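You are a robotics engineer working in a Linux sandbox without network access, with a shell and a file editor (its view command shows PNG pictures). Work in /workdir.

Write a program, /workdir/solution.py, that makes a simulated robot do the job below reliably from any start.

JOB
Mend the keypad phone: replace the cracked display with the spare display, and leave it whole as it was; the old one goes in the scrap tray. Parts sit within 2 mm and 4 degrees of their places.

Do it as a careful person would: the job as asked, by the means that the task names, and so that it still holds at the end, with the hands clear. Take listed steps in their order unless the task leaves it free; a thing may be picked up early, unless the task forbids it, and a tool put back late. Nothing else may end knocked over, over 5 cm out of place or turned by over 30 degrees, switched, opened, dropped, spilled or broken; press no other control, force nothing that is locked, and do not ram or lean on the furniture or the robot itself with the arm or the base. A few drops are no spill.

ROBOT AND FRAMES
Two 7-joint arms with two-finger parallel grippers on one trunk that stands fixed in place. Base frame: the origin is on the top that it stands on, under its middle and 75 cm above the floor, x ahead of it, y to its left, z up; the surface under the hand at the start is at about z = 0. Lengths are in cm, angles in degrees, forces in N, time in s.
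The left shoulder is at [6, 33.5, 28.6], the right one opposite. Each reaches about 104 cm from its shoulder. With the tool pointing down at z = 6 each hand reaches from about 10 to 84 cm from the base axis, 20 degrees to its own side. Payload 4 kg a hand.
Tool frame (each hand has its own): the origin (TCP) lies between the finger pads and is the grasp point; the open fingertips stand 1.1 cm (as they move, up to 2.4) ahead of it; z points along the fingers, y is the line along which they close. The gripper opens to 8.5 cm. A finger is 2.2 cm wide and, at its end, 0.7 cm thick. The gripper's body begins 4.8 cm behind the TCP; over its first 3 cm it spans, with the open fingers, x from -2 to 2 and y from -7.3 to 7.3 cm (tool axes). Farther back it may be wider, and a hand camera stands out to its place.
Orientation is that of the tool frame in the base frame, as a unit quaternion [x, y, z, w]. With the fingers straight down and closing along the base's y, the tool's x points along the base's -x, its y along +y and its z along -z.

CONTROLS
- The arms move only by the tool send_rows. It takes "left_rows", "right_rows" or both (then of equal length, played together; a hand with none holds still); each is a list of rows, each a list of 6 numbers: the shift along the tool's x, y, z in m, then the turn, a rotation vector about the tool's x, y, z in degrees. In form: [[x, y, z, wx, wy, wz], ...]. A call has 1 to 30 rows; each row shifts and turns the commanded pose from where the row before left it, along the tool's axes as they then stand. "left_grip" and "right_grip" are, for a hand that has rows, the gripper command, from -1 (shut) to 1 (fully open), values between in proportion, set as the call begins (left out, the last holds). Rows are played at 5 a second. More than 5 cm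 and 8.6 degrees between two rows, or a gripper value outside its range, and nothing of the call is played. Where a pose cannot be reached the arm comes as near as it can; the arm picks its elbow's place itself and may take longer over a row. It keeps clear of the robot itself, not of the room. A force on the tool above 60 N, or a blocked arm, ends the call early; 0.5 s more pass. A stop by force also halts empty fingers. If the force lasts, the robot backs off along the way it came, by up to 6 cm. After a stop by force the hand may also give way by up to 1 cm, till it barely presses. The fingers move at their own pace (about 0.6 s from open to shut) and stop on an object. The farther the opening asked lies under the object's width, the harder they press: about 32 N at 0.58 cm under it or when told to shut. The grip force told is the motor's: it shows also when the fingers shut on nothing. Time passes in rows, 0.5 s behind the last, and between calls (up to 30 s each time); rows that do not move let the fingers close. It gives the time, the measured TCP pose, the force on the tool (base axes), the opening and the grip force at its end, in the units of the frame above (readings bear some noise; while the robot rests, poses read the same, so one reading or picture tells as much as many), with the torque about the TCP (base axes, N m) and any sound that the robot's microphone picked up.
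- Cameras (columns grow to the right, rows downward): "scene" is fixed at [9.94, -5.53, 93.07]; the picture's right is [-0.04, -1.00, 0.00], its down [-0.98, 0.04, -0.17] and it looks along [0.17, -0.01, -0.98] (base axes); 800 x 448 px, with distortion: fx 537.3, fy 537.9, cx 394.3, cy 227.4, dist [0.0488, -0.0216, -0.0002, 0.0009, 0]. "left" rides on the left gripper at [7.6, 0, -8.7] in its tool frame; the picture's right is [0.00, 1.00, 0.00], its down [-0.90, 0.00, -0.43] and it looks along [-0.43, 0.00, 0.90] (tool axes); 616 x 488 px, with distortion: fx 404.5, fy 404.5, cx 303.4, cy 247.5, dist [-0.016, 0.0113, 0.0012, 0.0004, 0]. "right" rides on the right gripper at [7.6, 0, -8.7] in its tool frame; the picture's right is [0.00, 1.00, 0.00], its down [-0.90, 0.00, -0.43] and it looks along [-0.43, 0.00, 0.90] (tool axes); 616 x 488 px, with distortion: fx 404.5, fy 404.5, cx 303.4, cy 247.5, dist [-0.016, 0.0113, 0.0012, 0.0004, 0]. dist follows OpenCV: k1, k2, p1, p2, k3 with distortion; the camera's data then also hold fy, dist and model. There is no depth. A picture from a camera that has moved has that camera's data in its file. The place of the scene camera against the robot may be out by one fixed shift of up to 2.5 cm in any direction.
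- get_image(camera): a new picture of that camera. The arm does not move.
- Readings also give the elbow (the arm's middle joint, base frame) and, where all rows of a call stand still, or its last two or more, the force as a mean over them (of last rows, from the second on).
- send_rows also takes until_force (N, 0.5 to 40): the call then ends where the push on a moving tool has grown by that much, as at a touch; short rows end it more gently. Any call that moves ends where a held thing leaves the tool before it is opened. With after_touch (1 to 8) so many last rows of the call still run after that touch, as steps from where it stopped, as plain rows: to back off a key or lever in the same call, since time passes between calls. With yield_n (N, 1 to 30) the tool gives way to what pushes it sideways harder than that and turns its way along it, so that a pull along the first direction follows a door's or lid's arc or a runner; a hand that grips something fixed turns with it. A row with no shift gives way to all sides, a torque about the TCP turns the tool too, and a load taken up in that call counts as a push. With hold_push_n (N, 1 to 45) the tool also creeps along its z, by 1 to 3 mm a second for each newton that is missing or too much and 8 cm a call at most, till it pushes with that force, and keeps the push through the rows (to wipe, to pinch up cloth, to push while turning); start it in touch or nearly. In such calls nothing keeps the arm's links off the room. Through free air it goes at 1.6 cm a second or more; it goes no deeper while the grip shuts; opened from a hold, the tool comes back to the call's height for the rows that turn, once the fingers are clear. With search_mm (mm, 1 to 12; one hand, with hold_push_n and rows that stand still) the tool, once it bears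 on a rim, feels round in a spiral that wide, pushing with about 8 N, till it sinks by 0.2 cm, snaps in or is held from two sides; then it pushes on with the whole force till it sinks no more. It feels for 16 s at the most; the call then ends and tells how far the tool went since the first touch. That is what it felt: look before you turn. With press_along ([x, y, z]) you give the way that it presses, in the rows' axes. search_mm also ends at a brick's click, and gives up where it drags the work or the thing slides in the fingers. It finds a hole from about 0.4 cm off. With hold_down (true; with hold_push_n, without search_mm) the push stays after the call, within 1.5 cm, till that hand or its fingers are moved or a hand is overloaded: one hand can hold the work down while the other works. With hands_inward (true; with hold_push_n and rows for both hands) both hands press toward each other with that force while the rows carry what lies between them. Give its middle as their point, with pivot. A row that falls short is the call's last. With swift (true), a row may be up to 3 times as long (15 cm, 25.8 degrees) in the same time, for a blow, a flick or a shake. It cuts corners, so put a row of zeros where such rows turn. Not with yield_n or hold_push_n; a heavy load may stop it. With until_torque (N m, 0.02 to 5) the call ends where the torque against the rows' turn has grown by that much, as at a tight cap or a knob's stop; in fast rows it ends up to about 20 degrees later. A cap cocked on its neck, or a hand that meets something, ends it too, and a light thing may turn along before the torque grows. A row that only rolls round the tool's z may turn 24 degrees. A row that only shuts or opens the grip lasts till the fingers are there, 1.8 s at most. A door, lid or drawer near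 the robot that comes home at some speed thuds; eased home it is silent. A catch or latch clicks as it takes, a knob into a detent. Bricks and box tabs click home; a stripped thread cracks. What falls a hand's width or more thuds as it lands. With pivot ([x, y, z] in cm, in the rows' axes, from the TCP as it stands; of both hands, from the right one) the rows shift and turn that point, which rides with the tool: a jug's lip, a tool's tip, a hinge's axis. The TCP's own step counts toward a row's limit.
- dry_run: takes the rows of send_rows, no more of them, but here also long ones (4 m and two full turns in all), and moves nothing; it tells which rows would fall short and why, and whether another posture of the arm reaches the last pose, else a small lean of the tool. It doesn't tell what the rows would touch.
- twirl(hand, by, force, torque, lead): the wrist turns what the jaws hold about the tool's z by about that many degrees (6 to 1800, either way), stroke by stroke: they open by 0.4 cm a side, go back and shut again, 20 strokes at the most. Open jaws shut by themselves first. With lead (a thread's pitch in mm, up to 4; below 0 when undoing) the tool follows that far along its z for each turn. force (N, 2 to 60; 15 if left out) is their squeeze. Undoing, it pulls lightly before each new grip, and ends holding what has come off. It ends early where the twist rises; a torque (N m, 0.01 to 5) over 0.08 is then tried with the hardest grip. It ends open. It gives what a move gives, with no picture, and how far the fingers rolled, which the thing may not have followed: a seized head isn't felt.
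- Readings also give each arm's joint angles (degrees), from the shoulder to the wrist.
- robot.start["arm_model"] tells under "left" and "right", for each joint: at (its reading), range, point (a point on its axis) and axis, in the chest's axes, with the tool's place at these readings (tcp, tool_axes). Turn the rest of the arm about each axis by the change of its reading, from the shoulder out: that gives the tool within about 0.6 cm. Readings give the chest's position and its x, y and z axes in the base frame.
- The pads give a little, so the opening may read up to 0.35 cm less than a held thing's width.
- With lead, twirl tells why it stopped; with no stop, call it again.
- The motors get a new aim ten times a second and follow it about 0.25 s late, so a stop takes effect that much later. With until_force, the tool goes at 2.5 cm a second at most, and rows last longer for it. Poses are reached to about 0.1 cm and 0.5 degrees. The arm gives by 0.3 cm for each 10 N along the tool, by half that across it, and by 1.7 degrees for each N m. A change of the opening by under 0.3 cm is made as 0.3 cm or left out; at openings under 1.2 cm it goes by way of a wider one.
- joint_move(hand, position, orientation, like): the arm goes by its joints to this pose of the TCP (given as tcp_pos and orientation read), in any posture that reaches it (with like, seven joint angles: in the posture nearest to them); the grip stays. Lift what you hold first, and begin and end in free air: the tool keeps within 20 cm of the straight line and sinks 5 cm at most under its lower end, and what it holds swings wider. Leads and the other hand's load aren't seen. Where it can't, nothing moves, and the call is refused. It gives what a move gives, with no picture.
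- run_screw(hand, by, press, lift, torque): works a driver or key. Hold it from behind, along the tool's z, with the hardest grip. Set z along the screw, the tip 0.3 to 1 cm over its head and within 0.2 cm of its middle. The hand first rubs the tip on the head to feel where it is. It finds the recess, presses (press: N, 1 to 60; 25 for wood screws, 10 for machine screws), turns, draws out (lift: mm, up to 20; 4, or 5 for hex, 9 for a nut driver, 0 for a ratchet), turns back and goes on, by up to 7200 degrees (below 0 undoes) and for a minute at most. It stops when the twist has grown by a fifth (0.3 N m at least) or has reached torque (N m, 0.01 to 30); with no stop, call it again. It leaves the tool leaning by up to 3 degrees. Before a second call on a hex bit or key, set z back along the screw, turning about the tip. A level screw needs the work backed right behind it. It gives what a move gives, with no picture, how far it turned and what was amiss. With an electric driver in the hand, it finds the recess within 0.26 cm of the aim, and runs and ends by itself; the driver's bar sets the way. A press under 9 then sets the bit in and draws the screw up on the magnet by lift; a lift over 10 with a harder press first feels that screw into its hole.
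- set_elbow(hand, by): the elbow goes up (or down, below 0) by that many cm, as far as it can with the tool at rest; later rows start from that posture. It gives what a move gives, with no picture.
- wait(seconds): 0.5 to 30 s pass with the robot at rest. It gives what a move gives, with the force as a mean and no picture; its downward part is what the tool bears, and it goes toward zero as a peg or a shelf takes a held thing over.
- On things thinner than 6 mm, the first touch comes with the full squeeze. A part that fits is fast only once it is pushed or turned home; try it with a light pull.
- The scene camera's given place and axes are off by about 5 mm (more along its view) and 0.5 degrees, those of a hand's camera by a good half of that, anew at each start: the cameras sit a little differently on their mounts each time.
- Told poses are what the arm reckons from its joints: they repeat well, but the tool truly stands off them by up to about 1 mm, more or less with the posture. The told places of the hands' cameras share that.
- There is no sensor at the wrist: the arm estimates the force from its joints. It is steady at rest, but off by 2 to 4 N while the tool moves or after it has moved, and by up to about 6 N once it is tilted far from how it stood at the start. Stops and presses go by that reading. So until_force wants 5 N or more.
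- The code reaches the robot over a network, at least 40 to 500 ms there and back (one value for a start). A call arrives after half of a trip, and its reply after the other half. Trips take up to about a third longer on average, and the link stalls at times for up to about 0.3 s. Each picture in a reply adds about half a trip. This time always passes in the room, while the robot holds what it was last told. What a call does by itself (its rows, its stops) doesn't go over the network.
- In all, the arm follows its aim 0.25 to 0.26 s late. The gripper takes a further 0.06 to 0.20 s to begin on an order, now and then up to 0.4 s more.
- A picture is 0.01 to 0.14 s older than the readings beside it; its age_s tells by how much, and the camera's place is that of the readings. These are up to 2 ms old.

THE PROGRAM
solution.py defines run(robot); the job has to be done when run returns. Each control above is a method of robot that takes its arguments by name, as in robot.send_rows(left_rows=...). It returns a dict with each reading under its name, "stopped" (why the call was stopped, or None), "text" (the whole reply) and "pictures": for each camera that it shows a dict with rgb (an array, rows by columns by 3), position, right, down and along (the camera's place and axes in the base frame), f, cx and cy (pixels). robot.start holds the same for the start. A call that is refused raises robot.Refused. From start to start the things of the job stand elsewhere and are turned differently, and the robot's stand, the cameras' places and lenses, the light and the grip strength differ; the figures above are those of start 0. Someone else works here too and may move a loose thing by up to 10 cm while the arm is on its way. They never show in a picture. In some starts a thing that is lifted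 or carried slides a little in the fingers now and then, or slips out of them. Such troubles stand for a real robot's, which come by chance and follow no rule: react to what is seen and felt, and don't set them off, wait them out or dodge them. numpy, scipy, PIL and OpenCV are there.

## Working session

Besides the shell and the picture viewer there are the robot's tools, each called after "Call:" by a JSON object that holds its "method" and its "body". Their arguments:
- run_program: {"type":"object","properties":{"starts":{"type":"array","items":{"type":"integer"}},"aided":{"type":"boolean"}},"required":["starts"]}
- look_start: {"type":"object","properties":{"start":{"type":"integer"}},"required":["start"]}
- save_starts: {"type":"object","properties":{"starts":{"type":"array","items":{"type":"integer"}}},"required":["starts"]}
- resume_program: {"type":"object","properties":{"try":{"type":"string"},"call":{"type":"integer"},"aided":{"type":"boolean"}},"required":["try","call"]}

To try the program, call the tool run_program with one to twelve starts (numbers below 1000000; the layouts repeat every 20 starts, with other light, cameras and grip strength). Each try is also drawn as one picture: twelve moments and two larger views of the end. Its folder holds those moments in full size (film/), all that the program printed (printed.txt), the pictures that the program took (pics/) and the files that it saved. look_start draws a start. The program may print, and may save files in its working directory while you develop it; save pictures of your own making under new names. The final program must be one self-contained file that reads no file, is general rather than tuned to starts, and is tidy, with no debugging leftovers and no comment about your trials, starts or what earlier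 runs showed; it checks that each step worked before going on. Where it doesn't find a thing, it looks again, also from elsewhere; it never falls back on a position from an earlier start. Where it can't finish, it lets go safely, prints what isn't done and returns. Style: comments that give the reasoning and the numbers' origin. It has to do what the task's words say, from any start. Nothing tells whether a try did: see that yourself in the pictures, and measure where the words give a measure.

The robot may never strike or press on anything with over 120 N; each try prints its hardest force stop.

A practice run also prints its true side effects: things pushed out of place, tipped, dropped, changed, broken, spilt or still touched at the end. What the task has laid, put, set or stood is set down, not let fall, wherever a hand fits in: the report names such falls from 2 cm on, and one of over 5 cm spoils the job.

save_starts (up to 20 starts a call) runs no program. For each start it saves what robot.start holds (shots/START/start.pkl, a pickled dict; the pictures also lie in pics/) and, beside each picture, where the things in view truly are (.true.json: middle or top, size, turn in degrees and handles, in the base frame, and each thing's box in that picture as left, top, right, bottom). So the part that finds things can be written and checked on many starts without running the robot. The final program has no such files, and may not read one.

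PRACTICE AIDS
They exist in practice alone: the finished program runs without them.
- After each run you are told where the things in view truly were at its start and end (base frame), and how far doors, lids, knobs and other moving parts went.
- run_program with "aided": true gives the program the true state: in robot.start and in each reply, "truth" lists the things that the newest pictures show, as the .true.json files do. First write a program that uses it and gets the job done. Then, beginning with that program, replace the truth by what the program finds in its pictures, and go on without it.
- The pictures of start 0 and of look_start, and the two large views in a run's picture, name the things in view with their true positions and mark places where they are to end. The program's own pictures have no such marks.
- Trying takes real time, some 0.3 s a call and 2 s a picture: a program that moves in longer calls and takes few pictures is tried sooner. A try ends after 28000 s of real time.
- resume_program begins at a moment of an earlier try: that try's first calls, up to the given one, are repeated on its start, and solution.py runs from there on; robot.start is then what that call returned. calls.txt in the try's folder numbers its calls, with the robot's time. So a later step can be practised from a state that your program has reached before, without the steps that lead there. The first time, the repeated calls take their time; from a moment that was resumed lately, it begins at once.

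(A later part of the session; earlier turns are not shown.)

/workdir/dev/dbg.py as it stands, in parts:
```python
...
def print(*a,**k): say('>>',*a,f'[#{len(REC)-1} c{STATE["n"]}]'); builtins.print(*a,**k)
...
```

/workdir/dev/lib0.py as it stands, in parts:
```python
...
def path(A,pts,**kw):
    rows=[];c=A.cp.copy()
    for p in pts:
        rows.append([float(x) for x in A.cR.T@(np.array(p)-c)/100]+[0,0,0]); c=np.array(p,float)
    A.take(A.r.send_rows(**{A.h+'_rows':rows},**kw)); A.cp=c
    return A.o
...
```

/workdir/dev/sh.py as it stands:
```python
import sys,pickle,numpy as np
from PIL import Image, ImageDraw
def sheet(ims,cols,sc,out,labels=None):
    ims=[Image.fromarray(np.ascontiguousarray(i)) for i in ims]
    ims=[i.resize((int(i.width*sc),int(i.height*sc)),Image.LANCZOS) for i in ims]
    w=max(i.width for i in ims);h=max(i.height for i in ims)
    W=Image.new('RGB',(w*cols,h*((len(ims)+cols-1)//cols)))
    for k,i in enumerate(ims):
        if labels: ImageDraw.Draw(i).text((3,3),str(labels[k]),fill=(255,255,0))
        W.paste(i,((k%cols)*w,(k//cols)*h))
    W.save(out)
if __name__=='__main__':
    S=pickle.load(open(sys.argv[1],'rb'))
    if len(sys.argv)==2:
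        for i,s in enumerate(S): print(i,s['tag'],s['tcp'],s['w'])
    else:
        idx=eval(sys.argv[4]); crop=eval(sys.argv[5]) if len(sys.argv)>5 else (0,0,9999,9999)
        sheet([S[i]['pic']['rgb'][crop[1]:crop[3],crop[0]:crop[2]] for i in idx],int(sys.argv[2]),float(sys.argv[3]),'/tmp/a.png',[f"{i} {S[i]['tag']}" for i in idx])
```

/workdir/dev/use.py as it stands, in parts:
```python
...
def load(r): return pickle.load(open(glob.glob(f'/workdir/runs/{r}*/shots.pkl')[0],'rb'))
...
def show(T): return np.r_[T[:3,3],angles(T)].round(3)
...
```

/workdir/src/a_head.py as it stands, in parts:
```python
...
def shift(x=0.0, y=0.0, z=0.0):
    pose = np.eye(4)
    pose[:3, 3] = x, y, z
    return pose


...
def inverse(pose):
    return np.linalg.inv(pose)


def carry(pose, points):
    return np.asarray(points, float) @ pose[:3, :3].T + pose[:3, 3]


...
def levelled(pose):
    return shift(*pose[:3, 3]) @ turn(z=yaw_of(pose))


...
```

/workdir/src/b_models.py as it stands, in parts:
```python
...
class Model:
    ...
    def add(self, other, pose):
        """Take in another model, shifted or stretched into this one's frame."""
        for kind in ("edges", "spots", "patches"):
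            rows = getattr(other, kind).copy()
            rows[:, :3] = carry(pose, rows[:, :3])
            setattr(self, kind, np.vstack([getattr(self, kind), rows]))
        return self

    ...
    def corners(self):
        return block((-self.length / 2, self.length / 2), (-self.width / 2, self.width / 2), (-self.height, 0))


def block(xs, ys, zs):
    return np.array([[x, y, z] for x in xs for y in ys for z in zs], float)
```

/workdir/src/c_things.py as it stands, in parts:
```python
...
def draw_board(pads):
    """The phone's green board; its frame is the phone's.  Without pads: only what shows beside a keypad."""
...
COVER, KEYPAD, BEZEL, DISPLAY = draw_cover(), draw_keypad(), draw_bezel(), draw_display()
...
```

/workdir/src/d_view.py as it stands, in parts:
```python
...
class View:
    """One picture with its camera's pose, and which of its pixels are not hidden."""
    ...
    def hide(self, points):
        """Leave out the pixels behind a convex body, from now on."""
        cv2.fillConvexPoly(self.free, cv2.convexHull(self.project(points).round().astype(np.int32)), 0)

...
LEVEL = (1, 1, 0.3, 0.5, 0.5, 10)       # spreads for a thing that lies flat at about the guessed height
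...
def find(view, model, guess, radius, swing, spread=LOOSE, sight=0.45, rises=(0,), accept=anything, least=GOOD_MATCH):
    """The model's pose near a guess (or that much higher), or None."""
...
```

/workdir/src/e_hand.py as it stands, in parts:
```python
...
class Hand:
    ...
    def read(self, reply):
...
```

View /tmp/a.png

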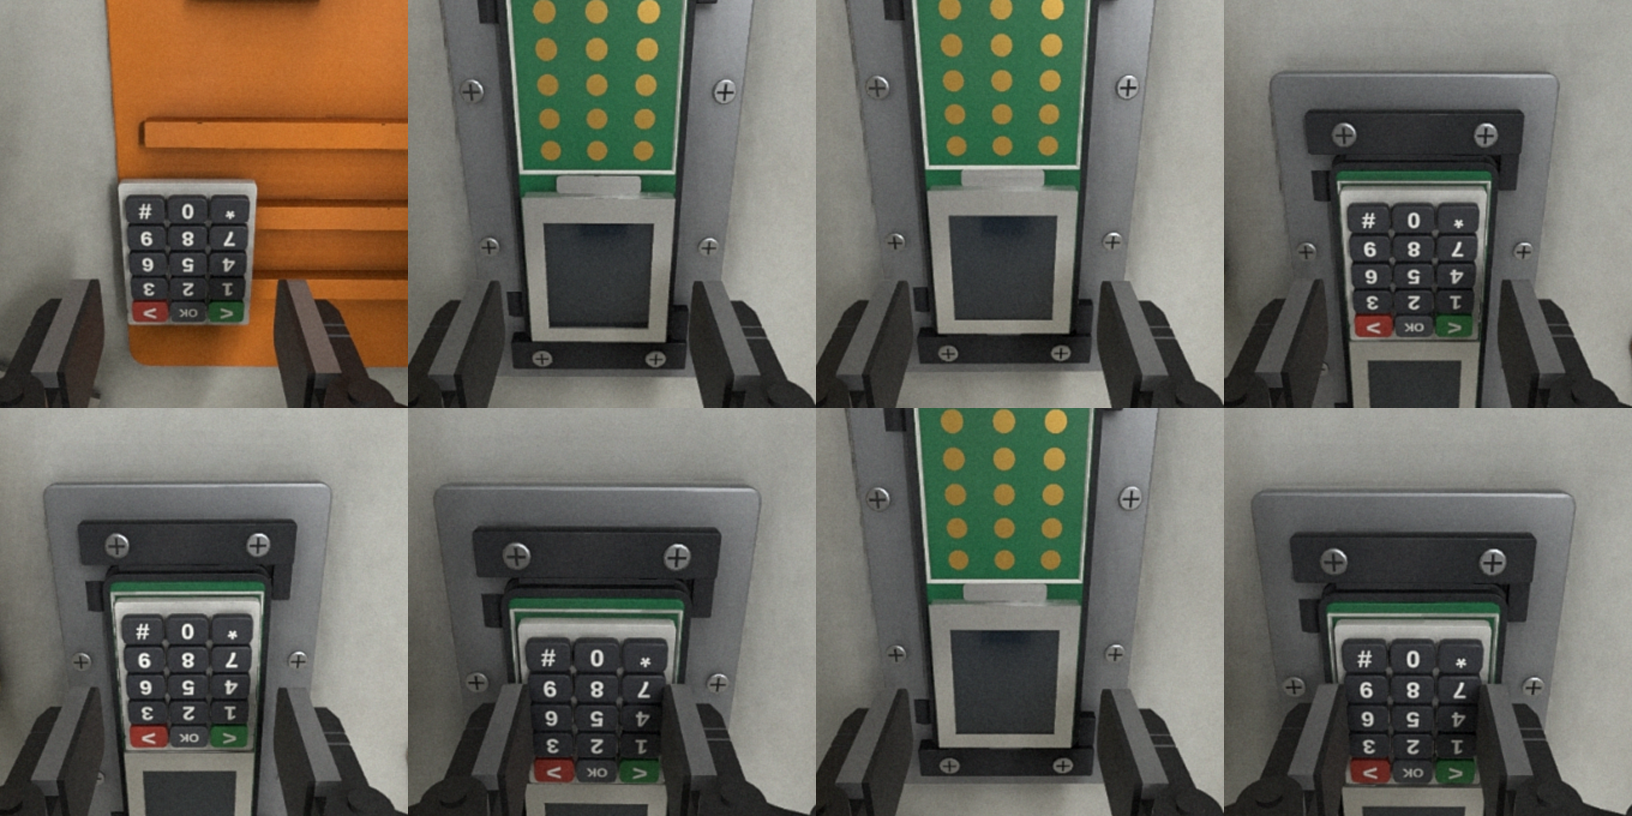

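```bash
cd /workdir; cat > /tmp/t11.py <<'EOF'
exec(open('/workdir/dev/use.py').read())
import json
def vw(p):
    d=json.load(open(p[:-4]+'.json')); d['rgb']=cv2.imread(p)[:,:,::-1].copy(); return View(d)
seatK=shift(-2.63,0,.746); seatB=shift(2.696,0,.443)
for n in (57,60,197,202,204,218,222,224,242,245,248,252,254,301,305,307):
    p=f'runs/048_start182/pics/{n:03d}_left.png'
    if not os.path.exists(p): continue
    v=vw(p); c=v.camera
    g=shift(c[0,3]+7.6,c[1,3],2.7)
    K=find(v,KEYPAD,g,2.0,10,rises=(0,.7))
    if K is None: print(n,None); continue
    v.hide(carry(K,block((-2.65,2.65),(-2.1,2.1),(-.36,0))))
    m=draw_board(False).add(BEZEL,seatB)
    P=find(v,m,levelled(K)@inverse(seatK),.7,3,LEVEL,sight=.15)
    if P is None: print(n,'nophone'); continue
    cs=KEYPAD.corners()[1::2]; er=carry(inverse(seatK)@inverse(P)@K,cs)-cs
    print(n,round(c[2,3],1),show(inverse(seatK)@inverse(P)@K),'miss',abs(er[:,:2]).max().round(3),er[:,2])
EOF
python3 /tmp/t11.py; grep -h "CHECK keypad\|TOUCH keypad" runs/049_start182/log.txt; grep -h -B1 "first heights" runs/049_start182/log.txt
```

```text
57 15.3 [ 0.003  0.018  0.01  -0.26  -0.053 -0.205] miss 0.027 [ 0.017 -0.002  0.022  0.003]
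197 13.3 [ 0.383 -0.008 -0.381 -0.06  -4.082  0.011] miss 0.39 [-0.567 -0.572 -0.19  -0.194]
202 15.1 [ 0.033 -0.023  0.073 -0.506 -0.841  0.056] miss 0.035 [0.053 0.016 0.131 0.094]
204 15.1 [ 0.036 -0.027  0.064 -0.407 -0.888  0.131] miss 0.042 [0.038 0.008 0.12  0.09 ]
218 13.3 [ 0.381  0.    -0.36   0.128 -3.927  0.066] miss 0.39 [-0.546 -0.537 -0.183 -0.174]
222 15.1 [ 0.057 -0.002  0.042 -0.262 -0.96   0.051] miss 0.059 [ 0.007 -0.012  0.096  0.077]
224 15.0 [ 0.047  0.001  0.044 -0.262 -1.046  0.021] miss 0.048 [ 0.006 -0.014  0.102  0.083]
242 13.3 [ 0.436  0.011 -0.361 -0.136 -3.857  0.071] miss 0.444 [-0.534 -0.544 -0.177 -0.187]
245 13.3 [ 0.327  0.072 -0.405 -0.017 -3.441 -0.126] miss 0.337 [-0.564 -0.565 -0.246 -0.247]
248 13.3 [ 0.435 -0.072 -0.361 -0.091 -3.78  -0.023] miss 0.442 [-0.532 -0.539 -0.183 -0.19 ]
252 15.0 [ 0.118 -0.047  0.063 -0.193 -1.231 -0.072] miss 0.121 [ 0.013 -0.001  0.127  0.113]
254 15.0 [ 0.111 -0.036  0.076 -0.344 -1.284 -0.138] miss 0.117 [0.029 0.004 0.148 0.123]
301 13.4 [ 0.378 -0.019 -0.407 -0.224 -3.898 -0.192] miss 0.392 [-0.579 -0.595 -0.219 -0.235]
305 15.0 [ 0.029 -0.023  0.05  -0.006 -0.579 -0.15 ] miss 0.034 [0.023 0.023 0.077 0.076]
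307 15.0 [ 0.038 -0.021  0.036 -0.115 -0.642 -0.19 ] miss 0.045 [0.01  0.002 0.069 0.061]
  TOUCH keypad 0.064 [0.109 0.103 0.079 0.073] True
  TOUCH keypad 0.041 [0.137 0.135 0.147 0.145] True
  CHECK keypad 0.026 [-0.01  -0.015 -0.018 -0.023]
  on phone [-0.029 -0.     0.034 -0.012  0.148 -0.015] phone [28.897 -5.007  1.974 -0.089 -0.015 -0.127]
  first heights [0.05  0.049 0.02  0.019]
--
  on phone [-0.009  0.     0.027 -0.228 -0.121 -0.12 ] phone [28.863 -5.047  1.95  -0.171  0.012 -0.112]
  first heights [0.03  0.013 0.041 0.024]
--
  on phone [ 0.    -0.002 -0.004  0.106 -0.303  0.006] phone [28.844 -5.046  1.933  0.019  0.082 -0.168]
  first heights [-0.021 -0.013  0.006  0.013]
--
  on phone [-0.028  0.022 -0.008 -0.18   0.14  -0.025] phone [28.859 -5.068  1.978 -0.039  0.045 -0.161]
  first heights [ 0.003 -0.008 -0.008 -0.019]
```

```bash
cd /workdir && ls && ls dev src && wc -l src/*.py && md5sum dev/final_048.py solution.py && cat dev/build.sh
```

```text
__pycache__
dev
pics
runs
shots
solution.py
src
start0
dev:
ba.py
ba2.py
bezbench.py
build.sh
cal.pkl
dbg.py
e1.py
e10.py
e11.py
e12.py
e13.py
e14.py
e2.py
e3.py
e4.py
e5.py
e6.py
e7.py
e8.py
e9.py
ed.py
endcheck.py
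f1.py
f2.py
f3.py
f4.py
f5.py
f6.py
f7.py
f8.py
final_036.py
final_040.py
final_048.py
g1.py
g2.py
g3.py
g4.py
g5.py
g6.py
geo.py
h1.py
h2.py
i1.py
i2.py
i3.py
layouts.pkl
lib0.py
lib1.py
mont.py
par.json
r1.py
resume.py
sh.py
use.py
v.py
x1.py
x2.py
x3.py

src:
a_head.py
b_models.py
c_things.py
d_view.py
e_hand.py
f_job.py
   73 src/a_head.py
   73 src/b_models.py
  128 src/c_things.py
  281 src/d_view.py
  175 src/e_hand.py
  570 src/f_job.py
 1300 total
978f804acd1b1609846faf44a1a46c60  dev/final_048.py
46ed74793dc2be2dc948f25a9245d0fc  solution.py
#!/bin/bash
cd /workdir
if [ "$1" = final ]; then cat src/[a-z]_*.py | grep -v '#D$' > solution.py; else cat src/[a-z]_*.py dev/dbg.py $1 > solution.py; fi
python3 -m py_compile solution.py && wc -l solution.py
```

```bash
cd /workdir && cat src/f_job.py
```

```text
# ------------------------------------------------------------------ the job

class Grip:
    """A way to take a part: its width there, the opening that goes round it, how far under its top
    the fingertips go, and where.  Endwise, the fingers close along the part's length."""

    def __init__(self, width, opening, depth, place=(0, 0), endwise=False):
        self.width, self.opening, self.depth, self.endwise = width, opening, depth, endwise
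        self.pose = shift(*place, tip_reach(width) - depth) @ turn(z=90 * endwise) @ DOWN    # the tool's, on the part


class Part:
    def __init__(self, name, model, seat, play, grips, presser=None, accept=anything):
        self.name, self.model = name, model
        self.held_model = model                     # its looks in the grip
        self.accept = accept                        # tells it from its look-alike
        self.other_face = None                      # model and test for its underside, if that may lie up
        self.seat = shift(seat[0], 0, seat[1])      # its pose on the board
        self.play = play                            # how far to a side it can lie on its seat
        self.grips, self.grip = grips, grips[0]     # the first fits its seat; the others serve where a side is blocked
        self.presser = presser                      # if it snaps on: the opening that puts a fingertip on each side
        self.pose, self.sure = None, False          # where it was last, and whether it should still be there
        self.state = "seated"                       # or "stowed", "scrapped", or "astray" from its grip till then
        self.heights = None                         # of its corners over the seat, as first seen in the phone
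        self.misses = 0                             # failed grips in a row

    def swap_faces(self):
        (self.model, self.accept), self.other_face = self.other_face, (self.model, self.accept)
        self.held_model = self.model

    def room(self, pose, endwise=False):
        """Its outline at a pose, with half of the gap that a finger needs to either side, or the whole at its ends."""
        return outline(pose, self.model.length / 2 + (1.3 if endwise else 0.3), self.model.width / 2 + 0.7)

    def offset(self, pose):
        """For a pose in the phone's frame: its worst corner's sideways miss of the seat, and each corner's height."""
        corners = self.model.corners()[1::2]
        errors = carry(inverse(self.seat) @ pose, corners) - corners
        return abs(errors[:, :2]).max(), errors[:, 2]


CRACKED = 0.03          # cracks cover about a tenth of the broken screen
PROUD = 0.065           # a part on its seat's rim stands 1 mm high, one that has not snapped 1.4 mm
BOARD_HEIGHT = 1.95     # over the table
CARRY, HOVER = 3.3, 4.2     # the phone's keys, the highest things about, are 2.7 high; a fall from here is short
ATTEMPTS = 12
# Points on the table to look at, one after the other, for a thing that is not where it was.
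OUTLOOKS = [(28, 0), (26, 18), (26, -20), (38, 10), (38, -16), (16, 8), (16, -12), (30, 32)]


class Job:
    def __init__(self, robot):
        self.sounds = []            # since the last part was gripped
        self.left, self.right = Hand(robot, "left", self.sounds), Hand(robot, "right", self.sounds)
        self.hand = self.left       # the one at work
        # The keypad is held by its keys, just above its thin base; the displays at their very foot,
        # since the rounded fingertips ride over an edge that they overlap by less than 2 mm.
        self.cover = Part("cover", COVER, (0, 0.639), 0.11, presser=4.2,
                          grips=[Grip(5.0, 6.0, 0.62)] + [Grip(0.55, 1.55, 0.62, (-1.9, y)) for y in (-2.21, 2.21)])
        self.keypad = Part("keypad", KEYPAD, (-2.63, 0.746), 0.065,
                           grips=[Grip(3.7, 4.7, 0.36), Grip(4.5, 5.3, 0.36, endwise=True)])
        self.bezel = Part("bezel", BEZEL, (2.696, 0.443), 0.09, presser=3.3,
                          grips=[Grip(4.3, 5.1, 0.42), Grip(5.05, 5.85, 0.42, endwise=True)], accept=is_bezel)
        self.cracked = Part("cracked display", DISPLAY, (2.68, 0.42), 0.06,
                            grips=[Grip(3.6, 4.15, 0.52), Grip(4.4, 5.2, 0.42, endwise=True)],
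                            accept=lambda view, pose: crack_share(view, pose) > CRACKED)
        self.spare = Part("spare display", DISPLAY, (2.68, 0.42), 0.06,
                          grips=[Grip(3.6, 4.4, 0.42), Grip(4.4, 5.2, 0.42, endwise=True)],
                          accept=lambda view, pose: crack_share(view, pose) < CRACKED)
        self.cracked.other_face = DISPLAY_BACK, is_display_back     # scrap may go into the tray either side up
        self.spare.state = "stowed"
        self.stack = [self.spare, self.bezel, self.keypad, self.cover]      # the mended phone, from the bottom
        self.phone = self.mat = self.tray = None
        self.table = 0.0
        self.overviews = []     # pictures from high up, to tell bare places by
        self.taken = []         # places that turned out not to be free

    def steps(self):
        """Each step starts from however things are, and does nothing more where it is done already."""
        yield "find the phone, the mat and the tray", self.get_ready
        for part in self.stack[:0:-1]:
            yield f"take off the {part.name}", lambda part=part: self.take_off(part)
        yield "put the cracked display in the scrap tray", self.scrap
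        for part in self.stack:
            yield f"fit the {part.name}", lambda part=part: self.put_in(part)

    # ---- looking

    def ready_hand(self):
        """Looking for things wants an empty hand whose camera's place is known."""
        if self.hand.load:
            self.stow()
        mounts = []
        for point in [] if self.hand.calibrated else OUTLOOKS:
            mount = self.hand.seen_mount(self.overview(point, 32))
            if mount is not None:
                for other in mounts:
                    if apart(mount, other)[0] < 0.08:       # two pictures agree on it
                        self.hand.mount, self.hand.calibrated = (mount + other) / 2, True
                        return
                mounts.append(mount)
        if not self.hand.calibrated:
            raise Trouble("the fingers can't be made out")

    def choose_hand(self, pose):
        """The left hand does all that it can, so that one camera sees a part before and after.  The right
        one takes over close to the left shoulder, far from it, and past the left wrist's stop at -50 degrees."""
        hand = self.left if self.left.in_ring(pose) and yaw_of(pose) > -50 else self.right
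        if hand is not self.hand:
            note("  CHANGE HANDS")  #D
            self.withdraw()
            self.hand.park()
            self.hand = hand
            hand.enter()
            self.ready_hand()

    def overview(self, point, distance):
        """A picture of a point on the table from that far above, or from as near to there as is easy to reach."""
        # The camera is 7.6 short of the TCP and 8.7 over it; at 17 degrees the point shows above the fingers.
        # Beyond x = 38 stands the leaflet.
        hand = self.hand
        target = shift(min(point[0] + 7.6 - 0.3 * distance, 38), point[1], self.table + distance - 8.7) @ DOWN
        hand.rise(self.table + 8)
        with suppress(Trouble):     # by the other arm's foot it ends short; the picture from there will do
            hand.go(shift(*-hand.out_of_ring(target, 26, 61)) @ target, within=1, width=OPEN)
        self.overviews.append(hand.look())
        return self.overviews[-1]

    def seek(self, name, model, near, tops, accept=anything, **options):
        """Look for a thing: round where it was, from two heights, and then all over the table."""
        self.ready_hand()
        looks = [] if near is None else [(near[:2, 3], 19, 11, GOOD_MATCH), (near[:2, 3], 30, 18, SURE_MATCH)]
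        # The leaflet, which shows the same parts, stands at x = 42 to 50; nothing real is behind its foot.
        farthest = 45 if near is None else max(45, near[0, 3] + 3)
        swing = 90 if model is DISPLAY_BACK else 180    # a plain rectangle is taken the way round that suits the wrist

        def likely(view, pose):
            return (-0.7 < pose[2, 3] - self.table < 5 and tilt_of(pose) < 50 and pose[0, 3] < farthest
                    and accept(view, pose))

        for point, distance, radius, least in looks + [(point, 32, 20, SURE_MATCH) for point in OUTLOOKS]:
            pose = find(self.overview(point, distance), model, shift(*point, self.table), radius, swing,
                        rises=tops, accept=likely, least=least, **options)
            if pose is not None:
                return pose
        raise Trouble(f"the {name} is nowhere to be seen")

    def seek_part(self, part):
        others = [other.pose for other in self.stack if other.state == "stowed" and other.sure and other is not part]

        def accept(view, pose):     # from afar, the keypad can pass for a cracked display
            return part.accept(view, pose) and all(apart(pose, other)[0] > 1.5 for other in others)

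        # It may lie on the table or the mat, on the ribs or the fixture's plate, or on the phone.
        tops = part.model.height + np.array([0.15, 1.05, 2.1])
        try:
            pose = self.seek(part.name, part.model, part.pose, tops, accept)
            if part is self.bezel:      # from afar its tongue hardly shows, so it can seem turned
                pose = self.seek(part.name, part.model, pose, tops, accept)
        except Trouble:
            if part.other_face and part.state == "astray":      # it may have turned over as it fell
                part.swap_faces()
            raise
        if part.misses and apart(pose, part.pose)[0] > 2:       # it was moved; the grips were not at fault
            part.misses = 0
        part.pose, part.sure = pose, True

    def seek_level(self, name, model, near):
        """A big flat thing seen in part can be mistaken, so it gets a second look from right above."""
        rough = self.seek(name, model, near, [model.height], spread=LEVEL, sight=0.25)
        return levelled(self.seek(name, model, rough, [model.height], spread=LEVEL, sight=0.5))

    def hover(self, part):
        return max(self.table + HOVER, carry(part.pose, part.model.corners())[:, 2].max() + 1)

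    def flat_if_possible(self, view, part, pose):
        """Beside another thing's edge, a part that lies flat on the table or the mat can seem to lean, higher up."""
        if tilt_of(pose) < 3:
            return pose
        least = max(0.85, Fit(view, part.model, pose, LOOSE, (2,)).match - 0.03)
        sightline = pose[:3, 3] - view.camera[:3, 3]
        for ground in (0, MAT.height):
            drop = self.table + ground + part.model.height - pose[2, 3]
            sunk = levelled(shift(*sightline * drop / sightline[2]) @ pose)
            fit = max((Fit(view, part.model, sunk @ shift(x, y), (1, 1, 0.05, 0.5, 0.5, 3), (3, 2, 2))
                       for x in (-0.15, 0, 0.15) for y in (-0.15, 0, 0.15)), key=lambda fit: fit.match)
            note("    flat?", show(fit.pose), round(fit.match, 2), least)  #D
            if fit.match > least:
                return fit.pose
        return pose

    def locate(self, part):
        """Bring an open hand over a part and measure where it lies; gives the picture."""
        self.ready_hand()
        for _ in range(5):
            if not part.sure:
                self.seek_part(part)
            self.choose_hand(part.pose)
            self.hand.travel(levelled(part.pose) @ part.grip.pose, self.hover(part), part.grip.opening)
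            view = self.hand.look()
            pose = find(view, part.model, part.pose, 2.0, 15, accept=part.accept)
            part.sure = pose is not None
            if part.sure:
                pose = self.flat_if_possible(view, part, pose)
                distance, angle = apart(pose, part.pose)
                part.pose = pose
                note("  located", part.name, show(pose), truth=part.name)  #D
                if distance < 0.6 and angle < 5:
                    return view
        raise Trouble(f"the {part.name} can't be made out from close by")

    def watch_load(self, needed=True):
        """Measure how the held part lies in the fingers now; gives the picture."""
        hand, part = self.hand, self.hand.load
        view = hand.look()
        part.pose = hand.tool @ hand.hold
        pose = find(view, part.held_model, part.pose, 0.9, 6, sight=0.35)
        if pose is None:
            pose = find(view, part.held_model, part.pose, 3.0, 30, rises=(0, -0.8))
        if pose is not None:
            hand.hold, part.pose = inverse(hand.tool) @ pose, pose
        elif needed:        # setting it down by touch can do without
            raise Trouble(f"the {part.name} can't be made out in the fingers")
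        note("  hold", show(hand.grip.pose @ hand.hold), hand.width, "UNSEEN" * (pose is None), truth=part.name)  #D
        return view

    def watch_phone(self, view, part):
        """Measure the phone in the picture that shows a part over it; gives the part's offset from its seat.

        The phone has a few mm of play in its fixture, so only the phone's own features will do."""
        for near, far, right, left in part.model.solids:
            view.hide(carry(part.pose, block((near, far), (right, left), (-part.model.height / 2, 0))))
        under = [other for other in (self.bezel, self.keypad) if other.state == "seated" and other is not part]
        model = draw_board(pads=self.keypad not in under)
        for other in under:
            model.add(other.model, other.seat)
        pose = find(view, model, levelled(self.phone), 0.7, 3, LEVEL, sight=0.15)
        if pose is None:
            raise Trouble(f"the phone can't be made out under the {part.name}")
        self.phone = pose
        note("  on phone", show(inverse(part.seat) @ inverse(pose) @ part.pose), "phone", show(pose))  #D
        return part.offset(inverse(pose) @ part.pose)

    def check_seat(self, part):
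        """Look at a part that lies loose; gives its miss of the seat and how far its highest corner stands proud."""
        view = self.locate(part)
        if apart(part.pose, self.phone @ part.seat)[0] > 1:
            return np.inf, np.inf
        miss, heights = self.watch_phone(view, part)
        note("  CHECK", part.name, round(miss, 3), heights - part.heights)  #D
        return miss, (heights - part.heights).max()

    # ---- picking up and setting down

    def hindered(self, part, grip):
        """Whether a finger would come down on another thing, or on the ground beside a part that leans."""
        tool = part.pose @ grip.pose
        # A finger is 2.2 wide and about 1.1 thick; at the height of the tray's rim it is 0.7 thicker.
        fingers = [outline(tool @ shift(y=side * (grip.opening / 2 + 0.55)), 1.2, 0.55) for side in (-1, 1)]
< truncated lines 260-283 >
...     grip, aside, deeper = self.plan_grip(part)
        part.misses += 1
        # Small tilts are the fit's noise.
        target = (part.pose if tilt_of(part.pose) > 3 else levelled(part.pose)) @ grip.pose @ shift(aside)
        if grip.endwise and hand is self.right:     # each wrist turns farther one way
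            target = target @ turn(z=180)
        if grip is not part.grip:
            hand.travel(target, self.hover(part), grip.opening)
        hand.go(target @ shift(z=-grip.depth - 0.4), step=1.0, within=0.15)
        hand.move(target @ shift(z=deeper), step=0.12, touch=TOUCH)
        note("  at grip", part.grips.index(grip), aside, deeper, show(inverse(target) @ hand.tool), bool(hand.stopped), hand.force)  #D
        if grip.depth + (inverse(target) @ hand.tool)[2, 3] < 0.25:
            self.taken.append(outline(part.pose, 1, 1))
            part.misses += part.misses % 2      # no second try of this grip
            raise Trouble(f"a finger landed on something beside the {part.name}")
        hand.grip = grip
        hand.set_width(max(grip.width - 0.75, 0))       # 0.6 under its width gives the full squeeze
        note("  gripped", hand.width, hand.squeeze, hand.force)  #D
        if not hand.grips() or hand.width > grip.width + 0.3:
            if part.state != "astray":      # too high, they ride over the part; too deep, they catch what is under it
                hand.depth_fix = np.clip(hand.depth_fix + (-0.08 if hand.grips() else 0.08), -0.16, 0.16)
            hand.set_width(grip.opening)
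            raise Trouble(f"the fingers closed badly on the {part.name}")
        hand.load, hand.hold = part, inverse(hand.tool) @ part.pose
        part.state, part.misses = "astray", 0
        self.sounds.clear()
        if part.pose[2, 3] < self.table + 1:
            self.slide_clear(PLATE, self.phone)
            self.slide_clear(TRAY, self.tray)
        hand.move(shift(z=1.0) @ hand.aim, step=0.25)       # slowly: a snapped part lets go with a jerk
        hand.rise(self.table + CARRY)
        if part is self.keypad:
            part.held_model = draw_squeezed_keypad(hand.squeeze, grip.endwise)
        self.watch_load(needed=False)

    def slide_clear(self, thing, pose):
        """Draw the held part away from the plate (it stands on feet) or the tray (it has a lip) by the shortest way."""
        hand = self.hand
        corners = carry(inverse(pose) @ hand.tool @ hand.hold, hand.load.model.corners())[:, :2]
        signs = np.sign(corners.mean(axis=0))
        depths = np.array([thing.length, thing.width]) / 2 + 0.5 - (corners * signs).min(axis=0)
        axis = depths.argmin()
        if 0 < depths[axis] < 3:    # any farther in, it lies in the tray
            way = pose[:2, axis] * signs[axis] * depths[axis]
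            hand.move(shift(*way, 0.1) @ hand.aim, step=0.2, touch=2 * TOUCH)

    def fetch(self, part):
        if self.hand.load is not part:
            view = self.locate(part)
            if part.heights is None:        # the fit's own errors, up to 0.8 mm, are the same when it is put back
                part.heights = self.watch_phone(view, part)[1].clip(-0.08, 0.08)
                if part is self.cracked:
                    self.spare.heights = part.heights
                note("  first heights", part.heights)  #D
            self.pick(part)

    def release(self):
        part, self.hand.load = self.hand.load, None
        part.pose, part.sure = self.hand.tool @ self.hand.hold, True
        self.hand.set_width(self.hand.grip.opening)

    def lower(self, target):
        """Lower the hand till its load rests; tells whether that was at the target's height."""
        hand = self.hand
        ground = carry(target @ hand.hold, hand.load.model.corners())[:, 2].min()
        first = hand.lifted(target, ground)     # fingertips that stand out under the load may land first
        touched = hand.move(shift(z=0.5) @ first, step=0.4, touch=TOUCH)
        touched = touched or hand.move(shift(z=-0.6) @ target, step=0.12, touch=TOUCH)
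        note("  lowered", touched, show(inverse(target) @ hand.tool), hand.force)  #D
        return touched and target[2, 3] - 0.3 < hand.tool[2, 3] < first[2, 3] + 0.3

    def free_place(self, part):
        """Where a part can wait: on the mat if there is room in reach, or else on the table by the phone."""
        hand = self.hand
        # The ribs take three parts side by side; a short part lies across two ribs.
        rib_x = RIBS[1] if part is self.cover else (RIBS[1] + RIBS[2]) / 2
        grounds = [self.mat @ shift(rib_x, y, RIB_HEIGHT) for y in (5.2, -6.6, -0.9)]
        grounds += [self.mat @ shift(-6.6, y) for y in (5, 1)]      # the flat, clear of the spare's stand
        on_mat = len(grounds)
        level = shift(*self.phone[:2, 3], self.table) @ turn(z=yaw_of(self.phone))
        grounds += sorted((level @ shift(x, y) for x in range(-12, 9) for y in range(-20, 25)),
                          key=lambda pose: apart(pose, level)[0])
        # An open finger reaches 0.8 beyond a part's room; the phone may lie a few mm off the middle of its plate.
        blocked = [PLATE.outline(level, 1.3), TRAY.outline(self.tray, 1.2)] + self.taken
        blocked += [other.room(other.pose) for other in self.stack + [self.cracked] if other is not part]
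        for wary in (True, False):      # failing a place that was seen to be bare, the touch on the way down will tell
            for index, ground in enumerate(grounds):
                place, room = ground @ shift(z=part.model.height), part.room(ground, hand.grip.endwise)
                if (not any(overlap(room, other) for other in blocked)
                        and (index < on_mat or not wary or any(
                            is_bare(view, ground, part.model.length / 2 + 0.5, part.model.width / 2 + 1.2)
                            for view in self.overviews))
                        and hand.in_ring(place) and hand.reaches(place @ inverse(hand.hold))):
                    return place
        raise Trouble(f"there is no free place for the {part.name}")

    def stow(self):
        """Set the held part down, away from the phone, and see where it lies."""
        hand, part = self.hand, self.hand.load
        place = self.free_place(part)
        hand.travel(place @ inverse(hand.hold), self.table + CARRY)
        self.watch_load(needed=False)       # it may have slid on the way
        hand.travel(place @ inverse(hand.hold), self.table + CARRY)
        if not self.lower(place @ inverse(hand.hold)):
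            self.taken.append(outline(place, 1, 1))
            raise Trouble(f"the place for the {part.name} was not as expected")
        self.release()
        self.locate(part)
        part.state = "stowed"

    # ---- the steps

    def get_ready(self):
        if self.phone is not None:
            return
        # The hands start close over the standing leaflet (26.5 high): up first, then back.
        self.right.rise(33)
        self.right.park()
        self.left.rise(33)
        self.left.enter()
        self.seek_part(self.cover)
        self.mat = self.seek_level("parts mat", MAT, None)
        self.spare.pose = self.mat @ shift(-5.5, -4.5)      # the mat's stand for a spare part
        self.seek_part(self.spare)
        self.tray = self.seek_level("scrap tray", TRAY, None)
        self.locate(self.cover)
        self.phone = levelled(self.cover.pose) @ inverse(self.cover.seat)
        self.table = self.phone[2, 3] - BOARD_HEIGHT
        for part in (self.keypad, self.bezel, self.cracked):
            part.pose, part.sure = self.phone @ part.seat, True
        note("mat", show(self.mat), "tray", show(self.tray), "spare", show(self.spare.pose), "table", self.table)  #D

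    def take_off(self, part):
        if part.state != "stowed":
            self.fetch(part)
            self.stow()

    def check_tray(self):
        """Find the tray anew; tells whether the cracked display lies in it, at least two thirds in sight."""
        self.tray = self.seek_level("scrap tray", TRAY, self.tray)
        note("  area in tray", area_in_tray(self.overviews[-1], self.tray))  #D
        if self.cracked.state != "seated" and area_in_tray(self.overviews[-1], self.tray) > 11:
            self.cracked.state = "scrapped"
        return self.cracked.state == "scrapped"

    def scrap(self):
        part = self.cracked
        if self.check_tray():
            return
        self.fetch(part)
        for _ in range(4):
            self.hand.travel(self.tray_target(), self.table + CARRY)
            tray = find(self.watch_load(needed=False), TRAY, self.tray, 11, 90, LEVEL, sight=0.2)
            if tray is None:
                raise Trouble("the scrap tray is not where it was")
            shifted, self.tray = apart(tray, self.tray)[0], levelled(tray)
            if shifted < 1:
                break
        if not self.lower(self.tray_target()):
            raise Trouble("the display did not come to rest on the tray's floor")
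        self.release()
        if not self.check_tray():
            raise Trouble("the cracked display is not in the tray")

    def tray_target(self):
        """The tool's pose that has the held part on the tray's floor, 0.4 over the table."""
        hand = self.hand
        # Half turned along the arm, the hand keeps its camera clear of the other arm's foot.  Where the tray
        # is too far or too near, it leans, so that the wrist (33 up the tool) stays within easy reach.
        x, y = self.tray[:2, 3] - hand.shoulder
        lean_x, lean_y = np.degrees(hand.out_of_ring(self.tray, 27, 66) / 33)
        place = shift(*self.tray[:2, 3], -10) @ turn(lean_y, -lean_x) @ turn(z=np.degrees(np.arctan2(y, x)) / 2)
        return hand.lifted(place @ inverse(hand.hold), self.table + 0.4)

    def put_in(self, part):
        """Bring a part onto its seat, from wherever it is, and see that it sits as low as at first."""
        def sits():     # after a snap the picture only has to rule out a gross fault
            return miss < part.play + 0.04 and proud < (2 * PROUD if part.presser and self.snapped() else PROUD)

        for other in self.stack[:self.stack.index(part):-1]:
            self.take_off(other)
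        miss, proud = (np.inf, np.inf) if self.hand.load is part else self.check_seat(part)
        if not sits():
            if self.hand.load is not part:
                self.pick(part)
            self.insert(part)
            miss, proud = self.check_seat(part)
        for force in (24, 32) if part.presser else ():
            if miss < part.play + 0.04 and proud < 0.3 and not self.snapped():
                self.press(part, force)
                miss, proud = self.check_seat(part)
        if not sits():
            raise Trouble(f"the {part.name} is not down on its seat")
        part.state = "seated"
        if part is self.keypad:     # it serves as a mark for the cover, wherever in its play it has come to lie
            lies = inverse(self.phone) @ part.pose
            part.seat = shift(*lies[:2, 3], part.seat[2, 3]) @ turn(z=yaw_of(lies))

    def snapped(self):
        return any("snap" in sound for sound in self.sounds)

    def insert(self, part):
        """Set the held part into its seat, and let go."""
        hand = self.hand

        def over_seat(height):
            return self.phone @ part.seat @ shift(z=height) @ inverse(hand.hold)

        def check_hold():
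            slid = part.grip.pose @ hand.hold
            if apart(slid, np.eye(4))[1] > 7 or abs(slid[0, 3]) > 0.25 * part.model.length or abs(slid[2, 3]) > 0.25:
                self.stow()
                raise Trouble(f"the {part.name} needs a new grip")

        check_hold()
        hand.travel(over_seat(0), self.table + CARRY)
        self.watch_phone(self.watch_load(), part)
        check_hold()
        for attempt in range(8):
            hand.move(over_seat(0.7), step=0.4, touch=8)
            if attempt == 0:
                self.watch_phone(self.watch_load(), part)
                hand.move(over_seat(0.6), touch=8)
            # On a slow way straight down the arm keeps to its line within about 0.2 mm.
            hand.move(over_seat(-0.6), step=0.1, touch=TOUCH)
            miss, heights = self.watch_phone(self.watch_load(), part)
            note("  TOUCH", part.name, round(miss, 3), heights, bool(hand.stopped))  #D
            # A snap part rests 1.5 mm high.  Beside a display, the fingertips land first, on its seat's rim.
            if miss < 0.8 * part.play + 0.004 * attempt and heights.mean() < (0.55 if part is self.spare else 0.27):
                break
        else:
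            raise Trouble(f"the {part.name} won't go onto its seat")
        if part.presser:
            hand.move(shift(z=-1.4) @ hand.aim, step=0.1, touch=24 if part is self.cover else 18)
            note("  pushed", show(inverse(self.phone @ part.seat) @ hand.tool @ hand.hold))  #D
        self.release()

    def press(self, part, force):
        """Press a part home with a fingertip on each of its sides."""
        hand = self.hand
        top = levelled(part.pose) @ shift(z=tip_reach(part.presser)) @ DOWN
        hand.go(shift(z=0.6) @ top, step=1.0, width=part.presser)
        hand.move(shift(z=-2.0) @ top, step=0.1, touch=force)
        note("  pressed", force, show(inverse(self.phone @ part.seat) @ hand.tool @ shift(z=tip_reach(hand.width)) @ DOWN))  #D

    # ---- the end

    def put_away(self):
        if self.hand.load:
            self.stow()

    def let_go(self):
        """The last resort for a part that is still held: straight down till it rests."""
        if self.hand.load:
            self.hand.move(shift(z=-6) @ self.hand.aim, step=0.15, touch=TOUCH)
            self.release()

    def withdraw(self):
        self.hand.rise(self.table + 8)
        self.hand.enter()


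def run(robot):
    job = Job(robot)
    steps = list(job.steps())
    done, failures = 0, [0] * len(steps)
    while done < len(steps) and max(failures) < ATTEMPTS:
        name, step = steps[done]
        note("STEP", name)  #D
        try:
            step()
            done += 1
        except Trouble as trouble:
            print(f"{name}: {trouble}")
            failures[done] += 1
            if failures[done] % 3 == 0 and done > 0:    # the fault may lie with the part underneath
                done -= 1
    for step in (job.put_away, job.let_go, job.withdraw):
        try:
            step()
        except Trouble as trouble:
            print(f"at the end: {trouble}")
    if done < len(steps):
        print(f"Not done: gave up trying to {steps[failures.index(ATTEMPTS)][0]}.")
        print("Not in the phone:", ", ".join(part.name for part in job.stack if part.state != "seated") or "nothing")
        print("The cracked display is", "in" if job.cracked.state == "scrapped" else "not in", "the scrap tray.")
    else:
        print("The phone is whole again with the spare display, and the cracked one is in the scrap tray.")
```

```bash
cd /workdir && ls runs | tail -30 | tr '\n' ' '; echo; cat dev/ed.py; cat runs/048_start182/printed.txt; ls runs/048_start182 runs/049*; sed -n 255,290p src/f_job.py
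```

```text
046_start173 046_start28 046_start350 046_start8 047_start104 047_start125 047_start146 047_start167 047_start173 047_start350 047_start41 047_start62 047_start8 047_start83 048_start179 048_start180 048_start181 048_start182 048_start183 048_start184 048_start185 048_start186 048_start187 048_start188 048_start189 048_start370 049_start179 049_start182 049_start189 049_start39 
def sub(f,a,b,n=1):
    f={'a':'src/a_head.py','b':'src/b_models.py','c':'src/c_things.py','d':'src/d_view.py','e':'src/e_hand.py','f':'src/f_job.py'}.get(f,f)
    s=open(f).read(); assert a in s,(f,a); open(f,'w').write(s.replace(a,b,n))
def between(f,a,b,new):
    f={'a':'src/a_head.py','b':'src/b_models.py','c':'src/c_things.py','d':'src/d_view.py','e':'src/e_hand.py','f':'src/f_job.py'}.get(f,f)
    s=open(f).read(); i=s.index(a); j=s.index(b,i) if b else len(s); open(f,'w').write(s[:i]+new+s[j:])
fit the keypad: the keypad is not down on its seat
fit the keypad: the keypad is not down on its seat
fit the keypad: the keypad is not down on its seat
fit the keypad: the keypad is not down on its seat
The phone is whole again with the spare display, and the cracked one is in the scrap tray.
runs/048_start182:
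calls.txt
film
film.png
pics
printed.txt
solution.py

runs/049_start179:
calls.txt
film
film.png
log.txt
pics
printed.txt
rec.pkl
solution.py

runs/049_start182:
calls.txt
film
film.png
log.txt
pics
printed.txt
rec.pkl
solution.py

runs/049_start189:
calls.txt
film
film.png
log.txt
pics
printed.txt
rec.pkl
solution.py

runs/049_start39:
calls.txt
film
film.png
log.txt
pics
printed.txt
rec.pkl
solution.py
    def hindered(self, part, grip):
        """Whether a finger would come down on another thing, or on the ground beside a part that leans."""
        tool = part.pose @ grip.pose
        # A finger is 2.2 wide and about 1.1 thick; at the height of the tray's rim it is 0.7 thicker.
        fingers = [outline(tool @ shift(y=side * (grip.opening / 2 + 0.55)), 1.2, 0.55) for side in (-1, 1)]
        things = [TRAY.outline(self.tray, 0.7)]
        things += [other.model.outline(other.pose) for other in self.stack if other.state == "stowed"]
        if part.pose[2, 3] < self.table + PLATE.height + 0.2:
            things.append(PLATE.outline(self.phone))
        # Its tip lands up to 1.1 from the part's side, and has to get 0.3 under the part's top.
        return (part.model.height - 1.1 * abs(tool[2, 1]) < 0.3
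                or any(overlap(finger, thing) for finger in fingers for thing in things))

    def plan_grip(self, part):
        """The grip to try next, and how far aside and how much deeper than usual; each grip gets two tries in turn."""
        grips = part.grips[:1] if part.state == "seated" else part.grips
        if part.state == "astray":      # having fallen, it may lean on something or lie against it
            grips = sorted(grips, key=lambda grip: self.hindered(part, grip))
        rounds, index = divmod(part.misses // 2, len(grips))
        aside = (0, 0, -0.9, 0.9)[rounds % 4] * (grips[index].width > 1)
        deeper = self.hand.depth_fix
        if part.state == "astray" and part.model.height < 0.5:      # a thin part: down to what it lies on
            deeper += 0.8 if rounds or part.misses % 2 else 0.12
        return grips[index], aside, deeper

    def pick(self, part):
        """Grip a part that has just been located, and lift it."""
        hand = self.hand
        grip, aside, deeper = self.plan_grip(part)
        part.misses += 1
        # Small tilts are the fit's noise.
        target = (part.pose if tilt_of(part.pose) > 3 else levelled(part.pose)) @ grip.pose @ shift(aside)
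        if grip.endwise and hand is self.right:     # each wrist turns farther one way
            target = target @ turn(z=180)
        if grip is not part.grip:
            hand.travel(target, self.hover(part), grip.opening)
```

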